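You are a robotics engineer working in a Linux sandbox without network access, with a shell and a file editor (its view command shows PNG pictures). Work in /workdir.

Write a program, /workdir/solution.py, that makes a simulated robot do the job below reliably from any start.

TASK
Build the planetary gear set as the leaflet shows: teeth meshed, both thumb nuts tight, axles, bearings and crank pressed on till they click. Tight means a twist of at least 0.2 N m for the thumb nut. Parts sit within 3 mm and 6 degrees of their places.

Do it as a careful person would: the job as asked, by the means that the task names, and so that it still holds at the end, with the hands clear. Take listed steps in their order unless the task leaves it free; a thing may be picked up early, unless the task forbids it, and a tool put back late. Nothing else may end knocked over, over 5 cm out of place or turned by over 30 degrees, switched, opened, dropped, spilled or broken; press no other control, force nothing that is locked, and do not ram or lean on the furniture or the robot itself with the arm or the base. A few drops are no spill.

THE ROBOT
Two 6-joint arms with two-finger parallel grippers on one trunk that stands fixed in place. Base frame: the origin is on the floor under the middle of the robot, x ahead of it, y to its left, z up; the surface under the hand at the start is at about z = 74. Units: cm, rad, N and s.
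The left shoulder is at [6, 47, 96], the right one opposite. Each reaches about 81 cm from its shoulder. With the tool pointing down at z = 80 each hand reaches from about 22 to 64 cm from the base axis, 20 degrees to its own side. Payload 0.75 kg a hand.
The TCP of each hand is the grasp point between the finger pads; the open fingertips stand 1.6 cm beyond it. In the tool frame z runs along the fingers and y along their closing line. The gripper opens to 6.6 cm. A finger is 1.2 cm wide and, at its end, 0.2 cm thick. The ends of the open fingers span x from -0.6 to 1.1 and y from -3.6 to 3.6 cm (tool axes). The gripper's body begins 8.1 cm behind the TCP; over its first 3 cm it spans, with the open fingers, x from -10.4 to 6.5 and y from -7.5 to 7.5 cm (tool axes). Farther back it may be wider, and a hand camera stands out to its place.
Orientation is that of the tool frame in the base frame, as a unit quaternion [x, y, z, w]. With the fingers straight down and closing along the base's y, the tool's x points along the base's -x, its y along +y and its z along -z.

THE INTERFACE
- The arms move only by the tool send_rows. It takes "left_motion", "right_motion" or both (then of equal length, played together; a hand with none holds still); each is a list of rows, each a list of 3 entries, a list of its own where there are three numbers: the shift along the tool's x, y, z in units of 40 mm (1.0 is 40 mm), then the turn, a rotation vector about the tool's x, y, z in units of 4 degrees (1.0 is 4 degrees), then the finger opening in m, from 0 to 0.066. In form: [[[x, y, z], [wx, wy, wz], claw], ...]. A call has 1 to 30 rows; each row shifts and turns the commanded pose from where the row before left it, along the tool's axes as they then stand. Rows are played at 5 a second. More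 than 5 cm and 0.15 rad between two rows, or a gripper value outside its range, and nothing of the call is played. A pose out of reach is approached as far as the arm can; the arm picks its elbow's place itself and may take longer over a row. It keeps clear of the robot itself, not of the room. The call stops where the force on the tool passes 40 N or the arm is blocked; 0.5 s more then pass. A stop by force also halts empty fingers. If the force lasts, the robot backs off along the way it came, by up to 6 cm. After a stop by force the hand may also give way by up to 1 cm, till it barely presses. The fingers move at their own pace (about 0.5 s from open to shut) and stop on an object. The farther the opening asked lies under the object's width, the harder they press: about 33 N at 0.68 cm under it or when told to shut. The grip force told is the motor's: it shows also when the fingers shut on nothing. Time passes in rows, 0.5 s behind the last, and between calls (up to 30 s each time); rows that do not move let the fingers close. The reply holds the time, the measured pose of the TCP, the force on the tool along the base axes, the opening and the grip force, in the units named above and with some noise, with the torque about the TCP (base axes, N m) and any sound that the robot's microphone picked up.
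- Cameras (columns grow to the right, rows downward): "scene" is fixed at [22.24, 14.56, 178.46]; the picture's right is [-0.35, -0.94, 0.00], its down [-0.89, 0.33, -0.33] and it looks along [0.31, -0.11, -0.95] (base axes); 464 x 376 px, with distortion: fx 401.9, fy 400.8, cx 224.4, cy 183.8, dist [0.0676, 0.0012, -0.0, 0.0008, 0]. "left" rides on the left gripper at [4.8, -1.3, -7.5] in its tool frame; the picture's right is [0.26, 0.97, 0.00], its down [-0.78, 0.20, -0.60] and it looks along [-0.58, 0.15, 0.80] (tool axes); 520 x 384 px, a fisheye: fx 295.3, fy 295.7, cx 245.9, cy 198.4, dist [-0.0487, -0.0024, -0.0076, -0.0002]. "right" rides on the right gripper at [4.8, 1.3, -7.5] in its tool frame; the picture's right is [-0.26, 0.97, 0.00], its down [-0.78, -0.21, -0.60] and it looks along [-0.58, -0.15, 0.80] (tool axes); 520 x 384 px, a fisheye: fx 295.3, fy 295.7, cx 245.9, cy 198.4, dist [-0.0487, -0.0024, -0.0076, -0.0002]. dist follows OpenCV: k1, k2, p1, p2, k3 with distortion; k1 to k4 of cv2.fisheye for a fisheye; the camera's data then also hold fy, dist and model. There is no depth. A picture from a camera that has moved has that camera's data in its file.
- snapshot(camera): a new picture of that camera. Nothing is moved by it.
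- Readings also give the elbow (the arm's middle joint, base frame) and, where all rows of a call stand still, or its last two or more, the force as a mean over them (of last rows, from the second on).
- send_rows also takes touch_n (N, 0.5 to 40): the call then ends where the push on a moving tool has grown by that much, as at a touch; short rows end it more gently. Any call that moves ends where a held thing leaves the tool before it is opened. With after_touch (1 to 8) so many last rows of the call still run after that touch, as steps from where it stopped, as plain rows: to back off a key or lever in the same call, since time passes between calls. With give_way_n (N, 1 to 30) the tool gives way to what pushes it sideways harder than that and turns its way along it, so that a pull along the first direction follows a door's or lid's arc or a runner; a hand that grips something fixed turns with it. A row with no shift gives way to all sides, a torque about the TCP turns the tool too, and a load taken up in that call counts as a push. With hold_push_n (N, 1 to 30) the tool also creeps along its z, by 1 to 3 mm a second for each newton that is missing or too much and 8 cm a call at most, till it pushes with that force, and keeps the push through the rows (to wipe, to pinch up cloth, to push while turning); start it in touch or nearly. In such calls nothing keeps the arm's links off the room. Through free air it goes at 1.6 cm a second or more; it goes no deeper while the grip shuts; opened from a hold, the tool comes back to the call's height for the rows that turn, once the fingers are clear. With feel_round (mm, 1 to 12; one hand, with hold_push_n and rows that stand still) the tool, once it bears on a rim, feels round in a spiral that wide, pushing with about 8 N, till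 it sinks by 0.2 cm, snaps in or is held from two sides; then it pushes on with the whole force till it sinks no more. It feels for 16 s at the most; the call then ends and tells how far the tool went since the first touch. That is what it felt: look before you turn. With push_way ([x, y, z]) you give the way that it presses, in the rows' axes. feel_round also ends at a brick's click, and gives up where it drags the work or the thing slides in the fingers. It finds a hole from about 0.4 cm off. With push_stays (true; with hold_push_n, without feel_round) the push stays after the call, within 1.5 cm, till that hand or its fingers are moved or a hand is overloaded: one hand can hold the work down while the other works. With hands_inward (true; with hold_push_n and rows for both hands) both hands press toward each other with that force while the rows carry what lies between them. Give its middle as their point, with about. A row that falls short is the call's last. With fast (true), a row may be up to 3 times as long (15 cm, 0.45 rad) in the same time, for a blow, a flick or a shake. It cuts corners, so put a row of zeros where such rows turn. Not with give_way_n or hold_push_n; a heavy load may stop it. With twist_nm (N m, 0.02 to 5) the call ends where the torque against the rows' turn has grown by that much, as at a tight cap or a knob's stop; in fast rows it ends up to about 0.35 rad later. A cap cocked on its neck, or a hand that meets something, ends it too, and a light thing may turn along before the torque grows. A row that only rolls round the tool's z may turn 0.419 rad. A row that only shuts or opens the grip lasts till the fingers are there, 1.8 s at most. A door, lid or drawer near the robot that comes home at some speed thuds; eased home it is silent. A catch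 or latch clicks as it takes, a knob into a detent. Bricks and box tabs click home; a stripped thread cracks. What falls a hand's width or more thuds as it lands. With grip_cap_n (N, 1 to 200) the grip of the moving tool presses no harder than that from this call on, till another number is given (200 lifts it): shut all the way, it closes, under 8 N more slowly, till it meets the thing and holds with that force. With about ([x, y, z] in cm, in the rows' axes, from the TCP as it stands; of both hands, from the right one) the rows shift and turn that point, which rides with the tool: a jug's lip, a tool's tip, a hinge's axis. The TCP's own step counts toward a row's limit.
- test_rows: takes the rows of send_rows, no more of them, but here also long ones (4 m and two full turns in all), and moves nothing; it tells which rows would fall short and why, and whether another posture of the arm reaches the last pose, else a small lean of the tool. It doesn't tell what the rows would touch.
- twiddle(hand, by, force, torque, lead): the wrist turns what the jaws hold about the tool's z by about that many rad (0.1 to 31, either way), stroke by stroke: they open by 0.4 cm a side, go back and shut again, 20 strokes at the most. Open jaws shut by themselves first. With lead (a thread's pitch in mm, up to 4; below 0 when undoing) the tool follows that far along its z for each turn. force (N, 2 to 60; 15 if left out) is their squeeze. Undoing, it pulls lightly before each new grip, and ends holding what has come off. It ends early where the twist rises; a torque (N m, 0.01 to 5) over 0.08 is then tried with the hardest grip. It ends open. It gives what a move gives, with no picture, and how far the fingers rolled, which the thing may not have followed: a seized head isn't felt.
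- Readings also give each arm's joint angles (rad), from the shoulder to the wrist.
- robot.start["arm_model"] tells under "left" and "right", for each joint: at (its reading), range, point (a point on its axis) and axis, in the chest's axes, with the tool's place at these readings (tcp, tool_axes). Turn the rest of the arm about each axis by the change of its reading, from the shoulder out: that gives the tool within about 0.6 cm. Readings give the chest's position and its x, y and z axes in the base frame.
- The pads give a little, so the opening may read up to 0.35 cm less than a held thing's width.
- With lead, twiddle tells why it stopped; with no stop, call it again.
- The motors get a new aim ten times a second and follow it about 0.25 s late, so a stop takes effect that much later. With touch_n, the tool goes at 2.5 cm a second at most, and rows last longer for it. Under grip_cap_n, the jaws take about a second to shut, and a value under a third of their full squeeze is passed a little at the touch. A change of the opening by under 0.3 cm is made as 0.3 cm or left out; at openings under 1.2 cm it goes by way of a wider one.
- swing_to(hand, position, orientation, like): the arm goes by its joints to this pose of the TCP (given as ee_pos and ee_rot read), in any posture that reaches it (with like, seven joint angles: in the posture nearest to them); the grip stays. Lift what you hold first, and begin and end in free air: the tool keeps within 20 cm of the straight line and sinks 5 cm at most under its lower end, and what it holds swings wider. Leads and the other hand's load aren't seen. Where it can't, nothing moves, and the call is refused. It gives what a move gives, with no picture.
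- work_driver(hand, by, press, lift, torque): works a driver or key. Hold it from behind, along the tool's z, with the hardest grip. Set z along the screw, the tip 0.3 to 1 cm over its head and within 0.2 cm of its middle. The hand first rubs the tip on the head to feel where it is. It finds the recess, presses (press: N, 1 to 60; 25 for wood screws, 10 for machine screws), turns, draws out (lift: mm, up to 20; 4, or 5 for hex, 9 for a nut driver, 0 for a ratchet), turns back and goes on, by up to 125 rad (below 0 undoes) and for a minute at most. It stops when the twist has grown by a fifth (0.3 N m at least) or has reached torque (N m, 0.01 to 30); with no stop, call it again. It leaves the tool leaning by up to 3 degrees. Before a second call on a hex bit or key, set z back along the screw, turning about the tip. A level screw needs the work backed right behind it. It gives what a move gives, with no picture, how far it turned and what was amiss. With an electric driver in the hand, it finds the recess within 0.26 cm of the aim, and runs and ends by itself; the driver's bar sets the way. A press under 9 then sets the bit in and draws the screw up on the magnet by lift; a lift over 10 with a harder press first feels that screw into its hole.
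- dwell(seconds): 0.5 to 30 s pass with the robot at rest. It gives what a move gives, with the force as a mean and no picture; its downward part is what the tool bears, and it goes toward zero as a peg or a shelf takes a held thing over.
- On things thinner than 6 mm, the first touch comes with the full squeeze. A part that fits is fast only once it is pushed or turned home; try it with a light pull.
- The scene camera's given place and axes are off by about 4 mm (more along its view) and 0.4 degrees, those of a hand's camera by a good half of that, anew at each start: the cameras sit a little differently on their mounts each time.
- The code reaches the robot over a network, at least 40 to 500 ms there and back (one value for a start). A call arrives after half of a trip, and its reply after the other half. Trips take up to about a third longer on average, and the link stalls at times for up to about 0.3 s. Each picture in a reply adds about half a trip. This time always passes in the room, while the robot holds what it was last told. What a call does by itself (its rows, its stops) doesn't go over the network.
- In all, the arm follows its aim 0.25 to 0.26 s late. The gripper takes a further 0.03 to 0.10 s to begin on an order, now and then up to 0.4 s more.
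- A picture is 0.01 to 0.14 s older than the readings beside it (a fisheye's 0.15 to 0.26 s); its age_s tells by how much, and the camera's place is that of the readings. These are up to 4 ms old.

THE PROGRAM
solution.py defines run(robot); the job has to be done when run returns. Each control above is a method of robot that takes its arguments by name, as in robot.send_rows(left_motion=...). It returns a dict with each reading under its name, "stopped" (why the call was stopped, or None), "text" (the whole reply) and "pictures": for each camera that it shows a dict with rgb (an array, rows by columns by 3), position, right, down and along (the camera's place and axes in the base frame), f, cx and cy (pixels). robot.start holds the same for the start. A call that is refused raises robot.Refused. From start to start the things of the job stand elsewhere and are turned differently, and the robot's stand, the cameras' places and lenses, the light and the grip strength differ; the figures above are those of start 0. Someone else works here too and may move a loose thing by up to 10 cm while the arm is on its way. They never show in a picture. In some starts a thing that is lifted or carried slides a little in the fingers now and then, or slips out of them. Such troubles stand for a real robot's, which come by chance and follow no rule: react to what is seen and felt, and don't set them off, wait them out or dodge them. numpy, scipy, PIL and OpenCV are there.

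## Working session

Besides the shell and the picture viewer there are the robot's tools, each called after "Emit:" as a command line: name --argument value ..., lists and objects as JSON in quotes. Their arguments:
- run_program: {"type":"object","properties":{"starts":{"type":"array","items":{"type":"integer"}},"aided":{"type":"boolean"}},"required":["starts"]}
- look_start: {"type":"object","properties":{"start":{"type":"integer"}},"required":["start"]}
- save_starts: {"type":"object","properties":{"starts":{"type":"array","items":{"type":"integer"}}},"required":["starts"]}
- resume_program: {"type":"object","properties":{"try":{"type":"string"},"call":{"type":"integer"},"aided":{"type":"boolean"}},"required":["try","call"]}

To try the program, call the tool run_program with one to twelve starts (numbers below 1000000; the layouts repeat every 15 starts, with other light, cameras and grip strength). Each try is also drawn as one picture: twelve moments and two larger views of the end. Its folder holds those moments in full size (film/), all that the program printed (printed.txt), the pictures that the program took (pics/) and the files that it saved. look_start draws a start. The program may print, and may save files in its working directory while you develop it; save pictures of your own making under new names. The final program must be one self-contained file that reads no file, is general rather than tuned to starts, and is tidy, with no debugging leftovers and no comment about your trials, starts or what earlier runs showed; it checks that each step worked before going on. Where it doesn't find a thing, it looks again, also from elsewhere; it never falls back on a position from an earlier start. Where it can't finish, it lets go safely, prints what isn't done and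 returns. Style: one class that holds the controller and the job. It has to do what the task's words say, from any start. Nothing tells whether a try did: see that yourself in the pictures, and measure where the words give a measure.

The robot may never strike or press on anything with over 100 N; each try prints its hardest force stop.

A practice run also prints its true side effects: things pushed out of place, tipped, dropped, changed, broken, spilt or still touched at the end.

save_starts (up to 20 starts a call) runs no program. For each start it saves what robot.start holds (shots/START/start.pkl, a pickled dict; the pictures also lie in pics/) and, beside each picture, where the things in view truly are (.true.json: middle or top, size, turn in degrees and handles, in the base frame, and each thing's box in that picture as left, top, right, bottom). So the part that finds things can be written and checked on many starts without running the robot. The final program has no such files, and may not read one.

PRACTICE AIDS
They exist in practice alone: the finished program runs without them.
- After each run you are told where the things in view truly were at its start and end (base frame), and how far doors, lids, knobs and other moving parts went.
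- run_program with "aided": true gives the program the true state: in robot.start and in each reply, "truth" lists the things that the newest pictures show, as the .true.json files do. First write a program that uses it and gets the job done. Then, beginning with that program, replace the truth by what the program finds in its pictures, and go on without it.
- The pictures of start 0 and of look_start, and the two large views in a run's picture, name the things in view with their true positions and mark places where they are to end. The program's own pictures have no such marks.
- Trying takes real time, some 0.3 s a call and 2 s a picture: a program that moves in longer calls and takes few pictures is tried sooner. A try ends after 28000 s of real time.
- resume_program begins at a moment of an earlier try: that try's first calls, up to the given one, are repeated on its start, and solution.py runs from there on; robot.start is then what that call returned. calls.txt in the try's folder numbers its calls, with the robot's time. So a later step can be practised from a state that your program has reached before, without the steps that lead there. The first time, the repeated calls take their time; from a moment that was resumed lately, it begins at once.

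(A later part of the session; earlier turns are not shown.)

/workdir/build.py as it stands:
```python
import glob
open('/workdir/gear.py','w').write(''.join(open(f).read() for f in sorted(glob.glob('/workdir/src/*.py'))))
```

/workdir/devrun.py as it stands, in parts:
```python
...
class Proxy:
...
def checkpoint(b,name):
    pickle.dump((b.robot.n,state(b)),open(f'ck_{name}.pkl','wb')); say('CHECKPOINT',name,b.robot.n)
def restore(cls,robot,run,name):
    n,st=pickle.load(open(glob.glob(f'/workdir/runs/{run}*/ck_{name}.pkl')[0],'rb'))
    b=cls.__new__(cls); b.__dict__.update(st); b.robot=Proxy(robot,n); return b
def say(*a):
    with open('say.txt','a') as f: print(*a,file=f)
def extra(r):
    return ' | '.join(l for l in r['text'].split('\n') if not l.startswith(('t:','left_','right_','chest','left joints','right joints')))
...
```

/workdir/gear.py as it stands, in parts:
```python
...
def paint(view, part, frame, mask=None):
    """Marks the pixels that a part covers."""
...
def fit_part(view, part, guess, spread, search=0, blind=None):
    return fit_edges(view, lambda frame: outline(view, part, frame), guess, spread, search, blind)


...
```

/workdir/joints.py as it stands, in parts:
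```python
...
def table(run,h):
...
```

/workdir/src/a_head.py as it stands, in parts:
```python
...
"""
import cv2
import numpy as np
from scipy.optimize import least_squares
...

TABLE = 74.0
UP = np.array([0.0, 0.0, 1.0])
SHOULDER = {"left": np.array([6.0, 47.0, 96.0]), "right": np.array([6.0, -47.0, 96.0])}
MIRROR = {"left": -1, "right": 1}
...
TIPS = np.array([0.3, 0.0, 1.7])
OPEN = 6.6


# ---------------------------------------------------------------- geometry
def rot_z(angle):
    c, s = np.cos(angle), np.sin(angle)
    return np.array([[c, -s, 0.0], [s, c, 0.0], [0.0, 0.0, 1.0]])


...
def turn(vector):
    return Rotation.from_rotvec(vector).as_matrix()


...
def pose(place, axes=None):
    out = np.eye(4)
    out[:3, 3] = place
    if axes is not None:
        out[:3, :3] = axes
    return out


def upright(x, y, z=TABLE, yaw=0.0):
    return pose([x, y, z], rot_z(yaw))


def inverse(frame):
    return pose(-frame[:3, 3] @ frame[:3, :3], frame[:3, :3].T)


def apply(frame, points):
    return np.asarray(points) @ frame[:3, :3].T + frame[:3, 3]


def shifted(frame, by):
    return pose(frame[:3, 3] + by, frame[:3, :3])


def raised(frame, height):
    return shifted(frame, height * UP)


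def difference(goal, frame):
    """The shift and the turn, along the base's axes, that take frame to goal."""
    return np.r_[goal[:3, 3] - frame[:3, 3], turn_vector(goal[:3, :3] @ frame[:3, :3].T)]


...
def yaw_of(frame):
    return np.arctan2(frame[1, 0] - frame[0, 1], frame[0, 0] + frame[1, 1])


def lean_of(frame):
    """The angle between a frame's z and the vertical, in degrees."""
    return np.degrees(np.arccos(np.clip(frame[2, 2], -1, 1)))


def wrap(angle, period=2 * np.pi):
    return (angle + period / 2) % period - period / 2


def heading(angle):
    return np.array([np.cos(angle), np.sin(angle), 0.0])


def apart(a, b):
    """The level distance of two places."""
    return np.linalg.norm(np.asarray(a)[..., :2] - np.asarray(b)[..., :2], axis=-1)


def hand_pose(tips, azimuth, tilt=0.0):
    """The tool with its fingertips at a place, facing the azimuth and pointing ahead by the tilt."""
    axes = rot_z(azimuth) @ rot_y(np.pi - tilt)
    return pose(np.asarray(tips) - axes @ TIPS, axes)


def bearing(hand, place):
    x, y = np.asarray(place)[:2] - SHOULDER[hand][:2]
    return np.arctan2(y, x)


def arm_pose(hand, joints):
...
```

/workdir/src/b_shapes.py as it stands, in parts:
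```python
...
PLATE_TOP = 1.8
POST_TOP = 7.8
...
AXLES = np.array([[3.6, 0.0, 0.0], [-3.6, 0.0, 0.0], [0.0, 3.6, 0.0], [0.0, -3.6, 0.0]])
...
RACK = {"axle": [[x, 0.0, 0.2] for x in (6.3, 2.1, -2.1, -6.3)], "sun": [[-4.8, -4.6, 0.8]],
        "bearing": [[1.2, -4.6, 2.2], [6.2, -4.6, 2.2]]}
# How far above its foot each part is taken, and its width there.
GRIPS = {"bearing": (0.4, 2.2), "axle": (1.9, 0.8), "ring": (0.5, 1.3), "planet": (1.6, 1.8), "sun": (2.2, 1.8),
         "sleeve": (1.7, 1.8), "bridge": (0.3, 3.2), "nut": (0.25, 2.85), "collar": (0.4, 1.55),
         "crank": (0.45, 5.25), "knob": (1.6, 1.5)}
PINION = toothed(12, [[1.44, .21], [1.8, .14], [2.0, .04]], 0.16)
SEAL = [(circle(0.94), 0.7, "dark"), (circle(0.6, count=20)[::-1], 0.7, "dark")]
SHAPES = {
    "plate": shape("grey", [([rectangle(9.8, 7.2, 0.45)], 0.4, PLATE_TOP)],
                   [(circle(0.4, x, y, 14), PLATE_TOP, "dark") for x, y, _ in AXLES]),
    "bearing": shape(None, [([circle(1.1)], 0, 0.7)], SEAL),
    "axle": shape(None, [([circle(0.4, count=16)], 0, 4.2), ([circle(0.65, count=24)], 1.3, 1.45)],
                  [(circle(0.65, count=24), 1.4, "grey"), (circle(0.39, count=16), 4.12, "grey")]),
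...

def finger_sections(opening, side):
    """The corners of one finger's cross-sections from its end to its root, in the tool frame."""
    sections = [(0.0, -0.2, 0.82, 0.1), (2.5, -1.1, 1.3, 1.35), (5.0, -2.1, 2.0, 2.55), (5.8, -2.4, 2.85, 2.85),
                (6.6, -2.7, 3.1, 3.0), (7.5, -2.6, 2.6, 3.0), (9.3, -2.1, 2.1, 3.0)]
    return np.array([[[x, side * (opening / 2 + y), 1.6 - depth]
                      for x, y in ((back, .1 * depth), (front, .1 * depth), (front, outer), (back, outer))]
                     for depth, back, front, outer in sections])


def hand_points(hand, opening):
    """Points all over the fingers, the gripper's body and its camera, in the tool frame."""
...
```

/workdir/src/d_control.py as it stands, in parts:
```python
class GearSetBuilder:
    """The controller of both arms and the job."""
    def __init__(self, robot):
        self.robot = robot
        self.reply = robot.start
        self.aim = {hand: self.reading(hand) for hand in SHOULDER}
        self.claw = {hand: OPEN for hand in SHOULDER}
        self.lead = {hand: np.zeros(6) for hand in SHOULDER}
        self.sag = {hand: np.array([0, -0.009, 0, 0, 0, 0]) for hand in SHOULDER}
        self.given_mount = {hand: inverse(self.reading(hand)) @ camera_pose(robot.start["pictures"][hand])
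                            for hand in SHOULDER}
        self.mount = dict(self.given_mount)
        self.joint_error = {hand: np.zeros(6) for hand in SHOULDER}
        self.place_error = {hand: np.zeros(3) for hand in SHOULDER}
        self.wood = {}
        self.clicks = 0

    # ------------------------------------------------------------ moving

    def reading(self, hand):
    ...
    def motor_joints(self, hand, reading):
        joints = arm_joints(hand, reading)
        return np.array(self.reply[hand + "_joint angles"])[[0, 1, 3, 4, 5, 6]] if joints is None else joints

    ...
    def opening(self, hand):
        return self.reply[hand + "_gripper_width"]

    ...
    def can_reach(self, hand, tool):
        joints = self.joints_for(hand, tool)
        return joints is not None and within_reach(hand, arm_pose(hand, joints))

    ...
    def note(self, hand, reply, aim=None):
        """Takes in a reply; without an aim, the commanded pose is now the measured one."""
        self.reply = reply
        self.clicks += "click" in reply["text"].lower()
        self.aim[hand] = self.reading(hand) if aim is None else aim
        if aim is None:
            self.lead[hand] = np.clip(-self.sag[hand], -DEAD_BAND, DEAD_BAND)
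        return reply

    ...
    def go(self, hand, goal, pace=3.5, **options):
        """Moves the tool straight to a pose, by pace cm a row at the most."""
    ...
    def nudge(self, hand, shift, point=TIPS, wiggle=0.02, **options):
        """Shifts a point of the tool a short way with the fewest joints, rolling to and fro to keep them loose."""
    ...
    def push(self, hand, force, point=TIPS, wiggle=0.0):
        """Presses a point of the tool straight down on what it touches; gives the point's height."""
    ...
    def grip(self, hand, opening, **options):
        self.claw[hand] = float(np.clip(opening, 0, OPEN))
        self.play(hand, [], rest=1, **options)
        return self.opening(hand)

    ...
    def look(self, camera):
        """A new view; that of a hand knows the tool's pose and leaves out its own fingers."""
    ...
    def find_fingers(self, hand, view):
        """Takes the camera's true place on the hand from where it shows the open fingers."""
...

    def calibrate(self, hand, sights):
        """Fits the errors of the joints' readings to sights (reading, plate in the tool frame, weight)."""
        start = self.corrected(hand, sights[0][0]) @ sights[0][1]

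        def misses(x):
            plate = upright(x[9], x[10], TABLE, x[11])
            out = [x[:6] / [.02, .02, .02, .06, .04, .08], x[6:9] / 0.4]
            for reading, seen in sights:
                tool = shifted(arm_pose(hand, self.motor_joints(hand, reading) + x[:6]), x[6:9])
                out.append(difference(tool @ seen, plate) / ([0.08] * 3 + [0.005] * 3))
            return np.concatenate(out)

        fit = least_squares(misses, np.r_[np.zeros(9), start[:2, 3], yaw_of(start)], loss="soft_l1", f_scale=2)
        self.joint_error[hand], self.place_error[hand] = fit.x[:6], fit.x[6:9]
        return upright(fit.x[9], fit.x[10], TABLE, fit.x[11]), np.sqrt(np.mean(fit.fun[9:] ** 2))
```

```bash
cd /workdir && python3 - <<'E'
import re
s=open('src/a_head.py').read()
s=s.replace("import cv2\n","from types import SimpleNamespace\n\nimport cv2\n")
s=s.replace("OPEN = 6.6\n","OPEN = 6.6\nEXACT = 1e-4\n")
open('src/a_head.py','w').write(s)

s=open('src/b_shapes.py').read()
s=s.replace('''GRIPS = {"bearing": (0.4, 2.2), "axle": (1.9, 0.8), "ring": (0.5, 1.3), "planet": (1.6, 1.8), "sun": (2.2, 1.8),
         "sleeve": (1.7, 1.8), "bridge": (0.3, 3.2), "nut": (0.25, 2.85), "collar": (0.4, 1.55),
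         "crank": (0.45, 5.25), "knob": (1.6, 1.5)}
''','''GRIPS = {"bearing": (0.4, 2.2), "axle": (1.9, 0.8), "ring": (0.5, 1.3), "planet": (1.7, 1.8), "sun": (2.25, 1.8),
         "sleeve": (1.9, 1.8), "bridge": (0.35, 3.2), "nut": (0.35, 2.85), "collar": (0.45, 1.55),
         "crank": (0.5, 5.25), "knob": (1.7, 1.5)}
TOOTH_PITCH = {"ring": np.pi / 18, "planet": np.pi / 6, "sun": np.pi / 6}
# The room that a part takes up, as rounded blocks: x, y, half length, half width, rounding, top.
BULKS = {"plate": [(0, 0, 9.8, 7.2, 0, PLATE_TOP), (8, 0, 0, 0, 0.4, POST_TOP), (-8, 0, 0, 0, 0.4, POST_TOP)],
         "bridge": [(0, 0, 9.4, 1.6, 0, 1.0)], "rack": [(0, -2.3, 8.5, 4.5, 0, 1.2)],
         "axle": [(0, 0, 0, 0, 0.65, 1.45), (0, 0, 0, 0, 0.4, 4.2)],
         "planet": [(0, 0, 0, 0, 2.0, 1.1), (0, 0, 0, 0, 0.9, 2.6)],
         "sun": [(0, 0, 0, 0, 2.0, 1.9), (0, 0, 0, 0, 0.9, 2.9), (0, 0, 0, 0, 0.4, 7.4)]}
''')
s=s.replace('''

def finger_sections(''','''

def new_part(kind, frame):
    return SimpleNamespace(kind=kind, frame=frame, built=False)


def blocks_of(part):
    rows = BULKS.get(part.kind) or [(0, 0, 0, 0, SHAPES[part.kind]["radius"], SHAPES[part.kind]["height"])]
    return [(inverse(part.frame @ upright(x, y, top)), [half_x, half_y], rounding)
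            for x, y, half_x, half_y, rounding, top in rows]


def clearance(points, parts):
    """How far points stay from the table and from parts; a gap above them counts fourfold."""
    least = 4 * (points[:, 2].min() - TABLE)
    for part in parts:
        for to_top, half, rounding in blocks_of(part):
            local = apply(to_top, points)
            beside = np.linalg.norm(np.maximum(np.abs(local[:, :2]) - half, 0), axis=1) - rounding
            least = min(least, np.maximum(beside, 4 * local[:, 2]).min())
    return least


def holds_of(kind, off_middle=False):
    """The ways to hold an upright part, as its pose in the tool frame, the steepest first."""
    spots = [(0, 0)]
    if kind == "ring":
        spots = [(0, 5.9), (0, -5.9)]
    elif kind == "bridge" and off_middle:
        spots = [(x, 0) for x in (0, 3, -3)]
    return [inverse(hand_pose([x, y, GRIPS[kind][0] + 0.3 * np.sin(tilt)], 0, tilt))
            for tilt in np.radians(np.arange(0, 41, 4)) for x, y in spots]


def yaws_of(kind):
    """The turns about its axis that leave a part the same to the fingers."""
    return [0, np.pi] if kind == "bridge" else np.radians(np.arange(0, 360, 10))


def finger_sections(''')
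open('src/b_shapes.py','w').write(s)

s=open('src/d_control.py').read()
s=s.replace('''self.clicks += "click" in reply["text"].lower()''','''self.clicks += any(sound in str(reply.get("heard", "")) for sound in ("snap", "click"))''')
s=s.replace("        self.clicks = 0\n","        self.clicks = 0\n        self.parts = []\n        self.plate = None\n")
i=s.index("    def calibrate(")
s=s[:i]+'''    def calibrate(self, sights):
        """Fits the errors of the joints' readings to sights (hand, reading, plate in the tool frame)."""
        def misses(x):
            errors = dict(zip(SHOULDER, x[3:].reshape(2, 9)))
            out = [error / [.02, .02, .02, .06, .04, .08, .3, .3, .4] for error in errors.values()]
            for hand, reading, seen in sights:
                tool = shifted(arm_pose(hand, self.motor_joints(hand, reading) + errors[hand][:6]), errors[hand][6:])
                out.append(difference(tool @ seen, upright(x[0], x[1], TABLE, x[2])) / ([0.08] * 3 + [0.005] * 3))
            return np.concatenate(out)

        start = np.r_[self.plate.frame[:2, 3], yaw_of(self.plate.frame), np.zeros(18)]
        fit = least_squares(misses, start, loss="soft_l1", f_scale=2)
        for hand, error in zip(SHOULDER, fit.x[3:].reshape(2, 9)):
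            self.joint_error[hand], self.place_error[hand] = error[:6], error[6:]
        self.plate.frame = upright(fit.x[0], fit.x[1], TABLE, fit.x[2])
        return np.sqrt(np.mean(fit.fun[18:] ** 2))

    def hidden(self, view, part):
        """The pixels where other parts may stand before a part."""
        mask = np.zeros_like(view["blind"])
        eye = view["eye"][:3, 3]
        for other in self.parts:
            before = np.linalg.norm(other.frame[:3, 3] - eye) < np.linalg.norm(part.frame[:3, 3] - eye)
            if other is not part and other.kind not in ("plate", "rack") and (before or part is self.plate):
                paint(view, SHAPES[other.kind], other.frame, mask)
        return mask

    def spot(self, view, part, slack, search=0, rise=0.1, lean=0.005, phase=True):
        """Fits a part to a view, trying every phase of its teeth; tells the share of its edges found."""
        pitch = TOOTH_PITCH.get(part.kind, 0)
        spread = [slack, slack, rise, lean, lean, 0.1 * slack if part.kind in ("plate", "bridge") else pitch + EXACT]
        blind = self.hidden(view, part)
        fits = [fit_part(view, SHAPES[part.kind], part.frame @ upright(0, 0, 0, pitch * k / 4), spread, search, blind)
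                for k in range(4 if pitch and phase else 1)]
        frame, share, count, _ = max(fits, key=lambda fit: fit[1])
        self.trace("spot", part.kind, share, count, 10 * difference(frame, part.frame)[:3], np.degrees(difference(frame, part.frame)[3:]))
        if share > 0.55 and count >= 12:
            part.frame = frame
        return share > 0.55 and count >= 12
'''
open('src/d_control.py','w').write(s)
E
cat > src/e_hand.py <<'E'

    # ------------------------------------------------------------ planning

    def best_pose(self, hand, part, held, frame, yaws, spread):
        """The tool's pose that has a held part at a frame, turned by the best of the yaws, and its merit."""
        points = hand_points(hand, min(GRIPS[part.kind][1] + spread, OPEN))
        others = [other for other in self.parts if other is not part and apart(other.frame[:3, 3], frame[:3, 3]) < 22]
        best = None, -np.inf
        for yaw in yaws:
            tool = frame @ upright(0, 0, 0, yaw) @ inverse(held)
            askew = abs(wrap(np.arctan2(-tool[0, 1], tool[1, 1]) - bearing(hand, tool[:3, 3])))
            cost = 0.5 * askew ** 2 + 0.06 * (180 - lean_of(tool))
            high = raised(tool, max(SAFE - apply(tool, TIPS)[2], 0))
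            if askew < 2.0 and 8 - cost > best[1] and self.can_reach(hand, tool) and self.can_reach(hand, high):
                merit = 10 * min(clearance(apply(tool, points), others), 0.8) - cost
                best = (tool, merit) if merit > best[1] else best
        return best

    def best_hold(self, hand, part, goal):
        """The hold that serves best both to take a part and to have it at a goal, and its merit."""
        best = None, -np.inf
        for held in holds_of(part.kind, off_middle=hand == "left"):
            if 8 - 0.06 * (180 - lean_of(held)) > best[1]:
                merit = min(self.best_pose(hand, part, held, frame, yaws_of(part.kind), spread)[1]
                            for frame, spread in ((part.frame, 1.8), (goal, 1.0)))
                best = (held, merit) if merit > best[1] else best
        return best

    # ------------------------------------------------------------ handling

    def load(self, hand):
        return self.reply[hand + "_force"][2]

    def travel(self, hand, goal, height=SAFE):
        """Goes to a pose by way of a safe height of the fingertips."""
        tool = self.tool(hand)
        far = apart(tool[:3, 3], goal[:3, 3]) > 1.5 or np.linalg.norm(difference(goal, tool)[3:]) > 0.3
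        for stage in (tool, goal) if far else ():
            lack = height - apply(stage, TIPS)[2]
            if lack > 0.5:
                self.go(hand, raised(stage, lack))
        self.go(hand, goal, pace=2.5)

    def park(self, hand):
        self.travel(hand, hand_pose([32, -42 * MIRROR[hand], 94], 0))

    def come_down(self, hand, point, place, within=0.1):
        """Brings a point of the tool down to a place, in steps that correct its way."""
        for _ in range(7):
            miss = place - apply(self.tool(hand), point)
            if miss[2] > -within and np.hypot(*miss[:2]) < 0.2:
                break
            self.nudge(hand, np.r_[miss[:2], min(miss[2] * (0.55 if miss[2] < -0.3 else 0.7), 0)], point)
        return place - apply(self.tool(hand), point)

    def rub_in(self, hand, point, mouth, depth=0.2, force=4.0, wiggle=0.03, tries=16):
        """Lowers a point into a mouth; while it bears on the rim, it is rubbed toward and round the middle."""
        sag, free, rubs = self.sag[hand], self.load(hand), 0
        for _ in range(tries + 10):
            miss = mouth - apply(self.tool(hand), point)
            if miss[2] > depth or rubs > tries:
                break
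            load = self.load(hand) - free
            side = miss[:2]
            if load > 1.5 and miss[2] > -0.15:
                rubs += 1
                side = side + 0.018 * max(rubs - 4, 0) * heading(1.1 * rubs)[:2]
                side *= np.clip(np.linalg.norm(side), 0.1, 0.2) / (np.linalg.norm(side) + 1e-9)
            down = np.clip((force - load) / 15, 0, 0.25) if miss[2] > -0.45 else -0.55 * miss[2]
            self.nudge(hand, np.r_[side, -down], point, wiggle)
            self.trace("rub", 10 * (mouth - apply(self.tool(hand), point)) @ -rot_z(bearing(hand, mouth)), self.reply[hand + "_force"])
        self.sag[hand] = sag
        return miss[2] > depth

    def slide_down(self, hand, point, height, wiggle=0.04):
        """Runs a part that is on its way in down to a height, working it loose where it sticks."""
        line, free, tries = self.tool(hand), 1.5, 0
        start = apply(line, point)[2]
        while tries < 5:
            now = apply(self.tool(hand), point)[2]
            if now > height + 0.3 and self.load(hand) - free < 5:
                self.go(hand, raised(line, max(now - 1.2, height + 0.05) - start), pace=0.4, free=False)
            else:
                self.push(hand, 3 + tries, point, wiggle * (1 + tries))
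            after = apply(self.tool(hand), point)[2]
            self.trace("slide", 10 * (apply(self.tool(hand), point) - np.r_[apply(line, point)[:2], height]), self.reply[hand + "_force"])
            if after < height + 0.12:
                break
            tries += after > now - 0.05
        return after - height

    def press_home(self, hand, clicks, point=TIPS, most=35):
        """Presses harder and harder till there have been more clicks than so many."""
        for force in (8, 14, 20, 26, 31, 35):
            if self.clicks > clicks or self.reply["stopped"] or force > most:
                break
            z = self.push(hand, force, point)
            self.trace("press", force, z, self.reply[hand + "_force"], self.clicks)
        self.push(hand, 0, point)
        return self.clicks > clicks

    def take(self, hand, part, held):
        """Grips a part and lifts it off; gives its pose in the tool frame, or None."""
        width = GRIPS[part.kind][1]
        self.claw[hand] = OPEN
        for far in (True, False):
            tool = self.best_pose(hand, part, held, upright(*part.frame[:3, 3], yaw_of(part.frame)), yaws_of(part.kind), 1.8)[0]
            above = max(TABLE + 9 - apply(tool, TIPS)[2], 5) if far else 1.2
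            self.travel(hand, raised(tool, above))
            if not self.spot(self.look(hand), part, 1.0 if far else 0.4, 24 if far else 8):
                return None
            self.claw[hand] = min(width + 1.8, OPEN)
        spot = apply(inverse(held), TIPS)
        yaw = yaw_of(part.frame) if part.kind == "bridge" else yaw_of(self.tool(hand) @ held)
        miss = self.come_down(hand, TIPS, apply(upright(*part.frame[:3, 3], yaw), spot))
        self.grip(hand, 0)
        self.trace("gripped", 10 * miss, self.opening(hand))
        seen = inverse(self.tool(hand)) @ part.frame
        seen[1, 3] = held[1, 3]
        seen[:3, :3] = turn(np.cross(seen[:3, 2], seen[:3, 2] * [1, 0, 1])) @ seen[:3, :3]
        if part.kind == "bridge":
            seen[:3, :3] = turn(np.cross(seen[:3, 0], seen[:3, 0] * [1, 0, 1])) @ seen[:3, :3]
        self.go(hand, raised(self.tool(hand), 2.5), pace=0.6, free=False)
        return seen

    def release(self, hand, part, held):
        part.frame = self.tool(hand) @ held
        self.grip(hand, GRIPS[part.kind][1] + 1.0)
        self.go(hand, raised(self.tool(hand), 2.5), pace=0.8, free=False)

    def set_down(self, hand, part, held, frame):
        """Stands a held part on the table."""
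        tool = self.best_pose(hand, part, held, frame, yaws_of(part.kind), 1.0)[0]
        self.travel(hand, raised(tool, 1.0))
        self.come_down(hand, TIPS, apply(tool, TIPS) + 0.1 * UP)
        self.push(hand, 1.5)
        self.release(hand, part, held)
        part.frame = upright(*part.frame[:2, 3], TABLE, yaw_of(part.frame))

    def hover(self, hand, part, held, seat, mouth, yaws):
        """Holds a part over its seat on the plate, and measures both; gives the part's pose in the tool frame."""
        level = upright(*self.plate.frame[:3, 3], yaw_of(self.plate.frame))
        tool = self.best_pose(hand, part, held, level @ seat, yaws, 1.0)[0]
        self.travel(hand, raised(tool, mouth - seat[2, 3] + 1.2))
        view = self.look(hand)
        part.frame = view["tool"] @ held
        self.move_plate(view)
        self.spot(view, part, 0.07, rise=0.15, lean=0.02, phase=False)
        return inverse(view["tool"]) @ part.frame

    def move_plate(self, view, slack=0.4, search=8):
        """Measures the plate anew, and with it all that is built on it."""
        before = self.plate.frame
        found = self.spot(view, self.plate, slack, search, rise=0.2, lean=0.01)
        for part in self.parts:
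            if part.built:
                part.frame = self.plate.frame @ inverse(before) @ part.frame
        return found

    def trace(self, *words):
        pass
E
sed -i 's/^EXACT = 1e-4/EXACT = 1e-4\n# The fingertips travel at this height, above all that stands on the table.\nSAFE = 87.0/' src/a_head.py
python3 - <<'E'
s=open('/workdir/devrun.py').read()
s+='''
def tracer(b):
    b.trace=lambda *a: say('   ',*[np.round(x,1) if isinstance(x,(np.ndarray,list)) else round(x,2) if isinstance(x,float) else x for x in a],extra(b.reply)[:150] if a[0]!='spot' else '')
KIND={'gear set base':'plate','planet gear':'planet','ring gear':'ring','sun gear':'sun','bridge bar':'bridge','spacer sleeve':'sleeve','shaft collar':'collar','planet axle':'axle','ball bearing':'bearing','thumb nut':'nut'}
'''
open('/workdir/devrun.py','w').write(s)
E
python3 build.py
cat > solution.py <<'E'
import sys; sys.path.insert(0,'/workdir')
from gear import *
from devrun import *
def run(robot):
    b=GearSetBuilder(Proxy(robot)); tracer(b); T=robot.start['truth']
    for t in T:
        k=KIND[t['name']]
        if k not in RACK: b.parts.append(new_part(k,upright(*t['centre'][:2],TABLE,np.radians(t['yaw']))))
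    rack=upright(65.03,-42.65,74,np.radians(-102)); b.parts.append(new_part('rack',rack))
    for k in RACK: b.parts+=[new_part(k,rack@pose(p)) for p in RACK[k]]
    b.plate=b.parts[0]; of=lambda k:[p for p in b.parts if p.kind==k and not p.built]
    def viewpose(h,c,height,daz=0,tilt=0,back=0):
        az=bearing(h,c)+daz
        for t in np.radians(np.arange(tilt,50,3)):
            tips=np.r_[c[:2],height]-heading(az)*((height-c[2])*np.tan(t+0.35)+back)
            P=hand_pose(tips,az,t)
            if b.can_reach(h,P): return P
    sights=[]
    for h in ('left','right'):
        m=MIRROR[h]
        b.go(h,hand_pose([46,-55*m,92],0)); say(h,'fingers',b.find_fingers(h,b.look(h)))
        for height,daz,tilt,back in [(90,0,0,0),(86,0.5,0,2),(86,-0.5,0,2),(85,0,25,-3),(86,0,0,6)]:
            b.go(h,viewpose(h,b.plate.frame[:3,3],height,daz,tilt,back),rest=1); v=b.look(h)
            f,share,n,I=fit_part(v,SHAPES['plate'],b.plate.frame,[1,1,1,.06,.06,.08],search=30)
            if share>0.6: sights.append((h,v['reading'],inverse(v['tool'])@f))
            rms=b.calibrate(sights)
        say('cal',h,rms,b.joint_error,b.place_error,b.plate.frame[:3,3],np.degrees(yaw_of(b.plate.frame)))
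        b.park(h)
    b.look('scene')
    checkpoint(b,'cal')
    h='right'
    p=of('bearing')[0]; seat=pose([0,0,1.2]); held,merit=b.best_hold(h,p,b.plate.frame@seat); say('bearing',merit,lean_of(held))
    held=b.take(h,p,held); held=b.hover(h,p,held,seat,1.8,yaws_of(p.kind)); pt=held[:3,3]; c=apply(b.plate.frame,[0,0,1.8]); clicks=b.clicks; say(pt)
    say(b.rub_in(h,pt,c,depth=min(.2,pt[2]-1.85))); b.release(h,p,held)
    b.claw[h]=1.3; b.go(h,hand_pose(c+[0,0,1.3],bearing(h,c))); b.come_down(h,TIPS,c+[0,0,.5]); say(b.press_home(h,clicks))
    b.go(h,raised(b.tool(h),3)); p.frame=b.plate.frame@seat; p.built=True
    for k,p in enumerate(of('axle')):
        seat=pose(AXLES[k]+[0,0,.6]); held,merit=b.best_hold(h,p,b.plate.frame@seat); say('axle',merit,lean_of(held))
        held=b.take(h,p,held); held=b.hover(h,p,held,seat,1.8,yaws_of(p.kind)); pt=held[:3,3]; c=apply(b.plate.frame,AXLES[k]+[0,0,1.8]); clicks=b.clicks; say(pt)
        say(b.rub_in(h,pt,c)); say(b.slide_down(h,pt,c[2]-1.1)); say(b.press_home(h,clicks,pt,26)); b.release(h,p,held); p.frame=b.plate.frame@seat; p.built=True
    b.park(h); b.look('scene')
    checkpoint(b,'axles')
E
```

```text
(no output)
```

Emit:
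run_program --starts '[2]' --aided true

```text
start 2: the program ran to its end; ended at 376 s after 197 calls; force stops 0; side effects: none; picture: runs/017_start2/film.png
truly, at the start (base frame, cm): gear set base middle [50.0, -13.8, 77.9], turned -110.0 degrees; planet gear middle [37.4, 21.2, 75.3], turned -95.0 degrees; planet gear middle [45.0, 30.6, 75.3], turned -100.0 degrees; planet gear middle [47.0, 20.1, 75.3], turned -78.0 degrees; planet gear middle [52.9, 29.1, 75.3], turned -85.0 degrees; ring gear middle [49.7, 7.8, 74.7], turned -100.0 degrees; sun gear middle [61.5, -37.0, 78.5], turned -102.0 degrees; bridge bar middle [64.1, 15.4, 74.5], turned -81.0 degrees; spacer sleeve middle [63.4, -18.9, 75.7], turned -90.0 degrees; spacer sleeve middle [52.9, -38.1, 75.7], turned -95.0 degrees; shaft collar middle [46.3, -31.9, 74.5], turned -112.0 degrees; planet axle middle [66.3, -36.5, 76.3], turned -102.0 degrees; planet axle middle [65.4, -40.6, 76.3], turned -102.0 degrees; planet axle middle [64.6, -44.7, 76.3], turned -102.0 degrees; planet axle middle [63.8, -48.8, 76.3], turned -102.0 degrees; ball bearing middle [60.3, -42.9, 76.5], turned -102.0 degrees
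truly, at the end (base frame, cm): gear set base middle [50.1, -13.8, 77.9], turned -109.0 degrees; planet gear middle [37.4, 21.2, 75.3], turned -95.0 degrees; planet gear middle [45.0, 30.6, 75.3], turned -100.0 degrees; planet gear middle [47.0, 20.1, 75.3], turned -78.0 degrees; planet gear middle [52.9, 29.1, 75.3], turned -85.0 degrees; ring gear middle [49.7, 7.8, 74.7], turned -100.0 degrees; sun gear middle [61.3, -37.1, 78.5], turned -101.0 degrees; bridge bar middle [64.1, 15.4, 74.5], turned -81.0 degrees; spacer sleeve middle [63.4, -18.9, 75.7], turned -90.0 degrees; spacer sleeve middle [52.9, -38.1, 75.7], turned -95.0 degrees; shaft collar middle [46.3, -31.9, 74.5], turned -112.0 degrees; planet axle middle [46.7, -12.6, 76.8], turned -65.0 degrees; planet axle middle [53.5, -15.0, 76.7], turned -28.0 degrees; planet axle middle [51.3, -10.4, 76.7], turned -60.0 degrees; planet axle middle [48.9, -17.2, 76.7], turned -60.0 degrees; ball bearing middle [50.1, -13.8, 75.6], turned -55.0 degrees
```

```bash
cd /workdir && cat runs/017_start2/say.txt; cat runs/017_start2/printed.txt | tail
```

```text
left fingers True
cal left 0.533715207664882 {'left': array([-0.  ,  0.  ,  0.01, -0.06, -0.01, -0.03]), 'right': array([ 0.,  0.,  0.,  0.,  0., -0.])} {'left': array([0.  , 0.  , 0.24]), 'right': array([-0.,  0., -0.])} [ 51.31 -12.72  74.  ] -108.8081693128845
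right fingers True
cal right 0.6561384741591356 {'left': array([ 0.03,  0.  ,  0.01, -0.06, -0.01, -0.04]), 'right': array([ 0.01,  0.01,  0.01, -0.04,  0.02,  0.07])} {'left': array([-0.03, -0.04,  0.24]), 'right': array([0.03, 0.04, 0.76])} [ 49.6 -14.   74. ] -110.46069679291838
CHECKPOINT cal 41
bearing -0.0008830371458098396 180.0
    spot bearing 0.95 53 [-6.7 -1.1 -0.4] [ 0.1  0.  -0. ] 
    spot bearing 0.88 49 [-0.6 -0.8  0.1] [ 0. -0. -0.] 
    gripped [0.1 0.2 0.2] 2.05 
    spot plate 0.92 82 [-1.1 -0.5  0.6] [0.3 0.3 0. ] 
    spot bearing 0.85 41 [-0.3 -0.  -0.5] [ 0.6 -0.7  0. ] 
[0.2  0.02 1.94]
    rub [-2.1 -0.5  2.8] [-1.8 -1.5  0.6] 
    rub [-0.8  0.  -0. ] [-3.5 -2.6  0.8] 
    rub [ 0.6  0.3 -1.3] [-3.5 -2.8  2.9] 
True
    press 8 76.06 [-0.9  0.3  7. ] 0 
    press 14 76.04 [-0.5 -0.9 12.3] 0 
    press 20 76.0 [ 2.4  1.8 17.8] 0 
    press 26 75.94 [ 1.5  1.7 18.7] 1 heard: snap
True
axle 7.725594315514207 175.99999999999997
    spot axle 0.88 35 [-7.  -1.2 -0.6] [ 0.3 -0.3 -0. ] 
    spot axle 0.72 29 [-1.2 -0.3  0.5] [ 0.4  0.4 -0. ] 
    gripped [ 1.2  0.2 -0.4] 0.67 
    spot plate 0.99 82 [-0.1 -0.2  0.3] [-0.1 -0.2 -0.1] 
    spot axle 0.0 0 [0. 0. 0.] [ 0.  0. -0.] 
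[0.43 0.   3.65]
    rub [-3.   0.6  3.3] [-1.2 -0.9  1.5] 
    rub [ 0.9 -1.5  0.3] [-0.4  0.1  0.9] 
    rub [ 0.4 -1.5 -0. ] [-0.2  0.3  5.7] 
    rub [ 0.4 -1.4 -0. ] [ 1.  -0.4  5. ] 
    rub [-2.   0.1 -1.8] [-2.6 -2.5  0.7] 
    rub [-0.7  0.  -5. ] [-3.3 -3.   3.1] 
True
    slide [-0.3 -0.3  0.5] [-2.9 -2.1  3.5] 
0.04880038877548998
    press 8 74.81 [-0.9 -1.2  9.4] 1 
    press 14 74.68 [-0.8 -0.1 13.7] 2 heard: snap
True
axle 7.5168061207197665 172.0
    spot axle 0.82 33 [-5.6 -1.4 -0.3] [ 0.5 -0.1 -0. ] 
    spot axle 0.82 33 [-0.8 -0.4  0.5] [0.2 0.1 0. ] 
    gripped [0.3 0.1 0.3] 0.67 
    spot plate 1.0 69 [-0.2  0.7 -0.6] [-0.1  0.2  0.1] 
    spot axle 0.11 2 [-0.1 -0.2 -0.8] [ 0.5 -0.1 -0. ] 
[0.48 0.   3.58]
    rub [-0.8 -1.3  4.7] [-0.3  0.1  1. ] 
    rub [-1.2  0.1  0.1] [-2.3 -2.6  1.2] 
    rub [-0.6  0.4 -3. ] [-3.1 -3.1  0.1] 
True
    slide [ 0.5 -0.2  0.4] [ 0.2 -0.4  2.8] 
0.04371545942187538
    press 8 74.73 [ 2.7  1.6 10.8] 2 
    press 14 74.65 [-1.  -0.9 14.7] 3 heard: snap
True
axle 7.05795244572596 168.00000000000003
    spot axle 0.85 34 [-7.5 -2.  -0.2] [0.2 0.1 0. ] 
    spot axle 0.85 34 [-1.5  0.2  1.1] [ 0.4  0.  -0. ] 
    gripped [ 0.3 -0.3  0.4] 0.67 
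    spot plate 0.98 50 [ 0.2 -0.3  0.7] [ 0.2 -0.   0.1] 
    spot axle 0.25 4 [ 0.1 -0.   0. ] [ 0.2  0.  -0. ] 
[ 0.65 -0.    3.59]
    rub [-0.7 -0.6  4.1] [-1.3 -0.5  1.4] 
    rub [-0.3 -0.6  0.8] [-3.7 -2.5  1. ] 
    rub [ 1.  -0.2  0.7] [-3.8 -2.5  4.6] 
    rub [ 1.1 -0.2  0.7] [ 0.7 -1.2  6.4] 
    rub [ 0.4 -0.2  0.7] [-0.3  0.   4.5] 
    rub [-2.2  0.4 -1.8] [2.9 1.9 0.8] 
    rub [-0.8  0.4 -4.7] [-2.6 -1.2  1.6] 
True
    slide [-0.3 -0.5  1.2] [-3.9 -3.3  4. ] 
0.11867985522688684
    press 8 74.88 [-0.7  0.3  8.8] 3 
    press 14 74.86 [-1.  -1.  13.4] 3 
    press 20 74.74 [-1.3 -0.7 16.2] 4 heard: snap
True
axle 7.278639346121045 168.00000000000003
    spot axle 0.82 33 [-7.7 -0.7  0.2] [ 0.3  0.1 -0. ] 
    spot axle 0.72 29 [-1.1 -0.9  0.2] [0.2 0.2 0. ] 
    gripped [-1.   0.1  0.8] 0.65 
    spot plate 0.9 62 [ 0.5 -1.3 -0.6] [-0.2 -0.4 -0.1] 
    spot axle 0.06 1 [-0.1 -0.  -0.3] [ 0.  -0.1  0. ] 
[0.77 0.   3.43]
    rub [-2.  -0.8  4.3] [-0.4  0.3  0.4] 
    rub [-1.  -0.3  2.3] [-0.7 -1.   0.8] 
    rub [0.9 0.1 0.9] [-2.6 -4.   4.8] 
    rub [-0.4  0.7 -0. ] [ 0.1  0.9 -0.5] 
    rub [-0.6  0.3 -3. ] [-3.7 -0.9  0.8] 
True
    slide [-0.5 -0.3  1.6] [-1.5 -1.1  3.9] 
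    slide [-0.5 -0.2  1.6] [-0.2  0.3  2.4] 
    slide [-0.5 -0.3  1.4] [-0.9 -2.1  5.3] 
    slide [-0.7 -0.3  1.4] [-0.5 -0.8  6.1] 
    slide [-0.8 -0.5  1.4] [0.3 0.6 6.9] 
    slide [-1.  -0.6  1.3] [-0.9 -0.8  8.1] 
0.13116809794937012
    press 8 74.87 [0.1 0.  9.2] 4 
    press 14 74.86 [-0.3  0.3 13.4] 4 
    press 20 74.85 [ 0.3 -0.1 17.4] 4 
    press 26 74.8 [-0.5 -0.2 20.7] 4 
False
CHECKPOINT axles 197
```

```bash
cd /workdir && cat > solution.py <<'E'
import sys; sys.path.insert(0,'/workdir')
from gear import *
from devrun import *
def run(robot):
    b=restore(GearSetBuilder,robot,'017','axles'); tracer(b); of=lambda k:[p for p in b.parts if p.kind==k and not p.built]
    h='right'; c=apply(b.plate.frame,AXLES[3]+[0,0,4.9]); b.claw[h]=0
    b.travel(h,hand_pose(c+[0,0,1.2],bearing(h,c))); b.move_plate(b.look(h)); c=apply(b.plate.frame,AXLES[3]+[0,0,4.9])
    say(b.come_down(h,TIPS,c+[0,0,.1])); say(b.press_home(h,b.clicks),b.tips(h)-c); b.go(h,raised(b.tool(h),3)); b.park(h)
    def pass_over(p,spot):
        h='left'; goal=upright(*spot); held,merit=b.best_hold(h,p,goal); say(p.kind,merit,lean_of(held))
        held=b.take(h,p,held); b.set_down(h,p,held,goal); say('passed',p.frame[:3,3]); b.park(h)
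    p=of('ring')[0]; pass_over(p,(46,1.5))
    checkpoint(b,'ringpassed')
    seat=pose([0,0,1.8]); held,merit=b.best_hold(h,p,b.plate.frame@seat); say('ring',merit,lean_of(held))
    held=b.take(h,p,held); held=b.hover(h,p,held,seat,7.8,yaws_of(p.kind)); pt=held[:3,3]; say(pt)
    held=b.hover(h,p,held,seat,1.6,[yaw_of(b.tool(h)@held)-yaw_of(b.plate.frame)]); pt=held[:3,3]; say(pt); c=apply(b.plate.frame,[0,0,1.8])
    say(b.come_down(h,pt,c+[0,0,.15])); 
    for k in range(4):
        miss=c-apply(b.tool(h),pt); say(miss,b.reply[h+'_force'])
        b.nudge(h,np.r_[miss[:2],-.05],pt)
    b.push(h,1.5,pt); say(c-apply(b.tool(h),pt)); b.release(h,p,held); p.built=True
    b.claw[h]=OPEN; b.go(h,hand_pose(c+[0,0,7]-heading(bearing(h,c))*3,bearing(h,c))); v=b.look(h); b.move_plate(v); b.spot(v,p,.3,5); say('ring in plate',(inverse(b.plate.frame)@p.frame)[:3,3])
    b.park(h); b.look('scene')
    checkpoint(b,'ring')
E
```

```text
(no output)
```

Emit:
resume_program --try "017_start2" --call 197

```text
start 2: the program crashed; ended at 477 s after 48 calls; force stops 0; side effects: none; picture: runs/018_start2/film.png
truly, at the start (base frame, cm): gear set base middle [50.0, -13.8, 77.9], turned -110.0 degrees; planet gear middle [37.4, 21.2, 75.3], turned -95.0 degrees; planet gear middle [45.0, 30.6, 75.3], turned -100.0 degrees; planet gear middle [47.0, 20.1, 75.3], turned -78.0 degrees; planet gear middle [52.9, 29.1, 75.3], turned -85.0 degrees; ring gear middle [49.7, 7.8, 74.7], turned -100.0 degrees; sun gear middle [61.5, -37.0, 78.5], turned -102.0 degrees; bridge bar middle [64.1, 15.4, 74.5], turned -81.0 degrees; spacer sleeve middle [63.4, -18.9, 75.7], turned -90.0 degrees; spacer sleeve middle [52.9, -38.1, 75.7], turned -95.0 degrees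; shaft collar middle [46.3, -31.9, 74.5], turned -112.0 degrees; planet axle middle [66.3, -36.5, 76.3], turned -102.0 degrees; planet axle middle [65.4, -40.6, 76.3], turned -102.0 degrees; planet axle middle [64.6, -44.7, 76.3], turned -102.0 degrees; planet axle middle [63.8, -48.8, 76.3], turned -102.0 degrees; ball bearing middle [60.3, -42.9, 76.5], turned -102.0 degrees
truly, at the end (base frame, cm): gear set base middle [50.1, -13.8, 77.9], turned -109.0 degrees; planet gear middle [37.4, 21.2, 75.3], turned -95.0 degrees; planet gear middle [45.0, 30.6, 75.3], turned -100.0 degrees; planet gear middle [47.0, 20.1, 75.3], turned -78.0 degrees; planet gear middle [52.9, 29.1, 75.3], turned -85.0 degrees; ring gear middle [45.1, 2.2, 75.7], turned -140.0 degrees; sun gear middle [61.3, -37.1, 78.5], turned -101.0 degrees; bridge bar middle [64.1, 15.4, 74.5], turned -81.0 degrees; spacer sleeve middle [63.4, -18.9, 75.7], turned -90.0 degrees; spacer sleeve middle [52.9, -38.1, 75.7], turned -95.0 degrees; shaft collar middle [46.3, -31.9, 74.5], turned -112.0 degrees; planet axle middle [53.5, -15.0, 76.7], turned -28.0 degrees; planet axle middle [51.3, -10.4, 76.7], turned -60.0 degrees; ball bearing middle [50.1, -13.8, 75.6], turned -55.0 degrees; thumb nut middle [41.7, -29.9, 74.7], turned -113.0 degrees; ball bearing middle [59.2, -47.9, 76.5], turned -101.0 degrees
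Traceback (most recent call last):
  File "solution.py", line 15, in run
    held=b.take(h,p,held); held=b.hover(h,p,held,seat,7.8,yaws_of(p.kind)); pt=held[:3,3]; say(pt)
                                ~~~~~~~^^^^^^^^^^^^^^^^^^^^^^^^^^^^^^^^^^^
  File "/workdir/gear.py", line 915, in hover
    tool = self.best_pose(hand, part, held, level @ seat, yaws, 1.0)[0]
           ~~~~~~~~~~~~~~^^^^^^^^^^^^^^^^^^^^^^^^^^^^^^^^^^^^^^^^^^^
  File "/workdir/gear.py", line 782, in best_pose
    tool = frame @ upright(0, 0, 0, yaw) @ inverse(held)
                                           ~~~~~~~^^^^^^
  File "/workdir/gear.py", line 64, in inverse
    return pose(-frame[:3, 3] @ frame[:3, :3], frame[:3, :3].T)
                 ~~~~~^^^^^^^
TypeError: 'NoneType' object is not subscriptable
```

```bash
cd /workdir && cat runs/018_start2/say.txt; cat runs/018_start2/printed.txt | tail
```

```text
    spot plate 0.93 51 [-0.1  1.2  0.3] [0.4 0.3 0.4] 
[0.07 0.03 0.05]
    press 8 78.97 [1.4 1.  7. ] 4 
    press 14 78.95 [-0.3 -0.7 10.7] 4 
    press 20 78.93 [ 0.3 -0.6 16.7] 4 
    press 26 78.91 [-0.9  0.3 18.7] 4 
    press 31 78.84 [ 1.6  1.9 20.8] 5 heard: snap
True [-0.24 -0.14 -0.03]
ring 7.795200962464903 180.0
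    spot ring 0.89 217 [-2.7 -2.7 -0.6] [-0.2  0.2  3.8] 
    spot ring 0.8 146 [-0.1  0.3  0.2] [ 0.1 -0.  -0.3] 
    gripped [-1.4  0.7  1.1] 1.35 
passed [46.    1.33 74.  ]
CHECKPOINT ringpassed 241
ring 7.339331251025932 172.0
    spot ring 0.41 95 [-4.2  6.2  0.4] [-0.1 -0.   0.2] 
  File "/workdir/gear.py", line 915, in hover
    tool = self.best_pose(hand, part, held, level @ seat, yaws, 1.0)[0]
           ~~~~~~~~~~~~~~^^^^^^^^^^^^^^^^^^^^^^^^^^^^^^^^^^^^^^^^^^^
  File "/workdir/gear.py", line 782, in best_pose
    tool = frame @ upright(0, 0, 0, yaw) @ inverse(held)
                                           ~~~~~~~^^^^^^
  File "/workdir/gear.py", line 64, in inverse
    return pose(-frame[:3, 3] @ frame[:3, :3], frame[:3, :3].T)
                 ~~~~~^^^^^^^
TypeError: 'NoneType' object is not subscriptable
```

```bash
cd /workdir && ls runs/018_start2/pics | grep png; python3 mont.py 018 3 0.9 :
```

```text
236_scene.png
240_right.png
256_left.png
260_left.png
288_right.png
5
```

View /workdir/v/b.png

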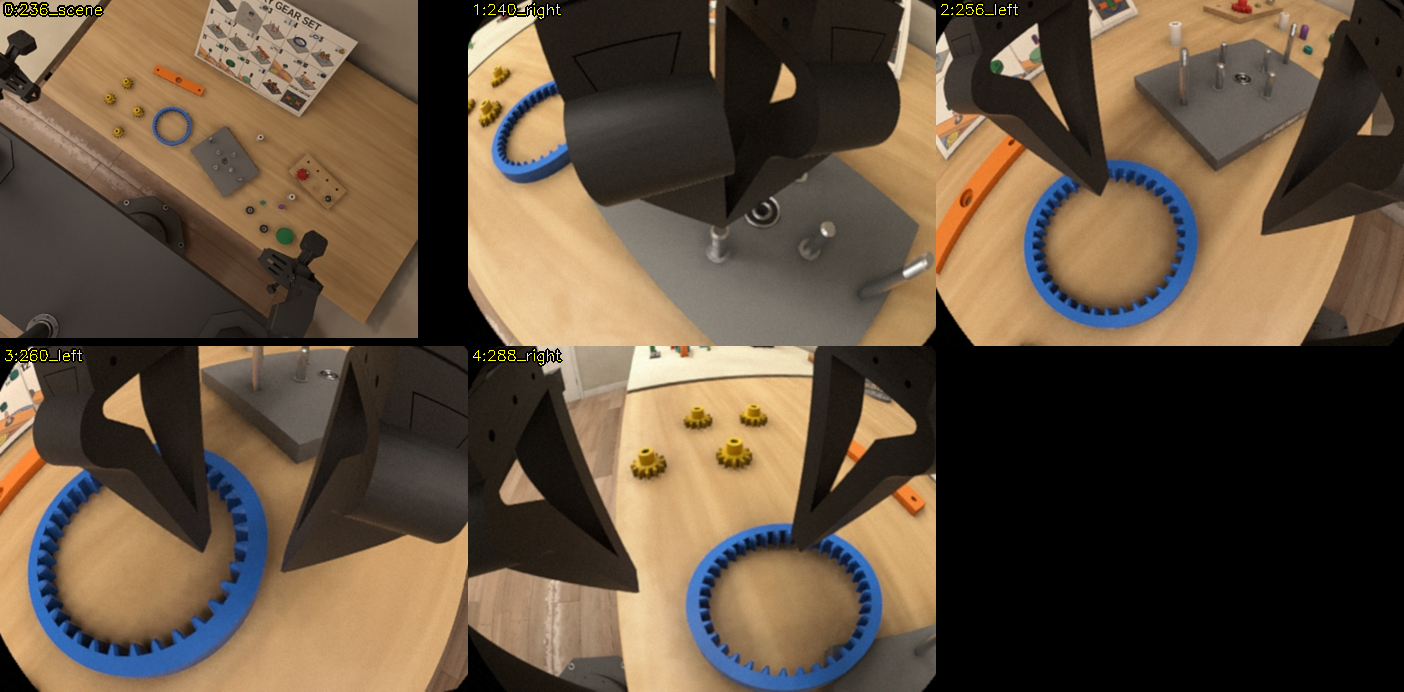

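View /workdir/runs/018_start2/film.png

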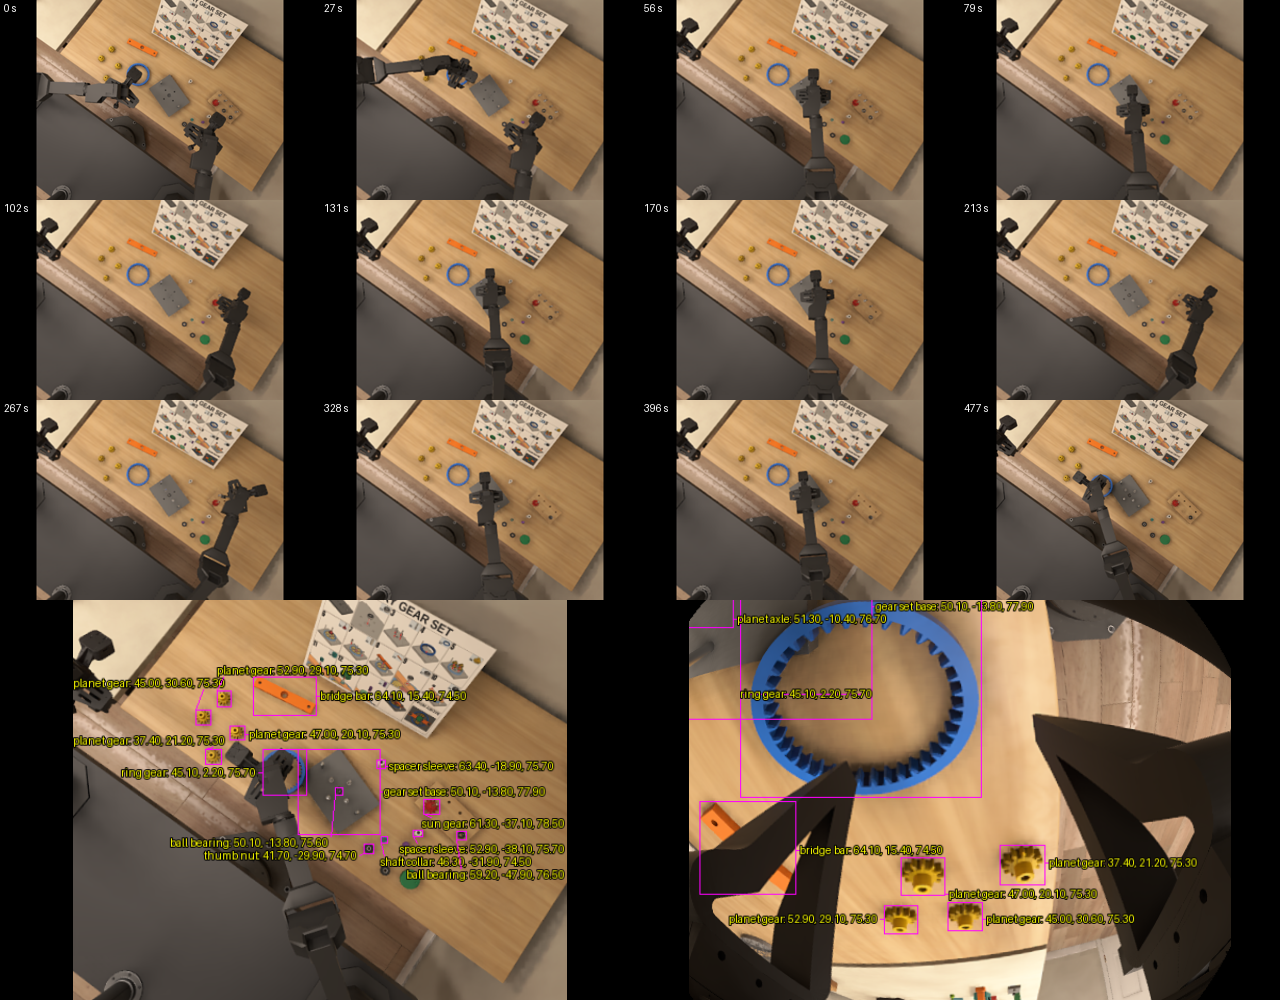

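```bash
cd /workdir && python3 - <<'E'
s=open('src/b_shapes.py').read()
s=s.replace('''def holds_of(''','''def room(kind, frame, parts):
    """How far a part's outline at a frame stays from those of other parts."""
    line = SHAPES[kind]["solids"][0][0][0]
    points = apply(frame, np.c_[np.vstack([line, 0.5 * line, [[0, 0]]]), np.zeros(2 * len(line) + 1)])
    return min([99.0] + [np.linalg.norm(np.maximum(np.abs(apply(to_top, points)[:, :2]) - half, 0), axis=1).min()
                         - rounding for part in parts for to_top, half, rounding in blocks_of(part)[:1]])


def holds_of(''')
open('src/b_shapes.py','w').write(s)
s=open('src/e_hand.py').read()
s=s.replace('''    # ------------------------------------------------------------ handling
''','''    def others(self, part):
        return [other for other in self.parts if other is not part]

    def passing_place(self, part, goal):
        """A free place on the table where the left hand can put a part and the right hand take it to a goal."""
        places = [upright(x, y) for x in np.arange(TABLE_FRONT + 3, 54, 1.5) for y in np.arange(-8, 14, 1.5)]
        places = [place for place in places if room(part.kind, place, self.others(part)) > 1.5]
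        places.sort(key=lambda place: max(apart(place[:3, 3], shoulder) + 3 * MIRROR[hand]
                                          for hand, shoulder in SHOULDER.items()))
        best, origin = (None, None, 0.0), part.frame
        for place in places[:24:3]:
            held, merit = self.best_hold("left", part, place)
            part.frame = place
            merit = min(merit, self.best_hold("right", part, goal)[1])
            part.frame = origin
            best = (place, held, merit) if merit > best[2] else best
        return best

    # ------------------------------------------------------------ handling
''')
s=s.replace('''        for force in (8, 14, 20, 26, 31, 35):
            if self.clicks > clicks or self.reply["stopped"] or force > most:
                break
''','''        for force in range(8, 60, 6):
            if self.clicks > clicks or self.reply["stopped"] or (force > 8 and self.load(hand) > most):
                break
''').replace("point=TIPS, most=35","point=TIPS, most=33")
open('src/e_hand.py','w').write(s)
s=open('src/a_head.py').read()
s=s.replace("TABLE = 74.0\n","TABLE = 74.0\nTABLE_FRONT = 39.5\n")
open('src/a_head.py','w').write(s)
s=open('solution.py').read()
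s=s.replace('''    def pass_over(p,spot):
        h='left'; goal=upright(*spot); held,merit=b.best_hold(h,p,goal); say(p.kind,merit,lean_of(held))''','''    def pass_over(p,seat):
        h='left'; goal,held,merit=b.passing_place(p,b.plate.frame@seat); say(p.kind,goal[:3,3],merit,lean_of(held))''').replace("pass_over(p,(46,1.5))","pass_over(p,pose([0,0,1.8]))")
open('solution.py','w').write(s)
E
python3 build.py
```

```text
(no output)
```

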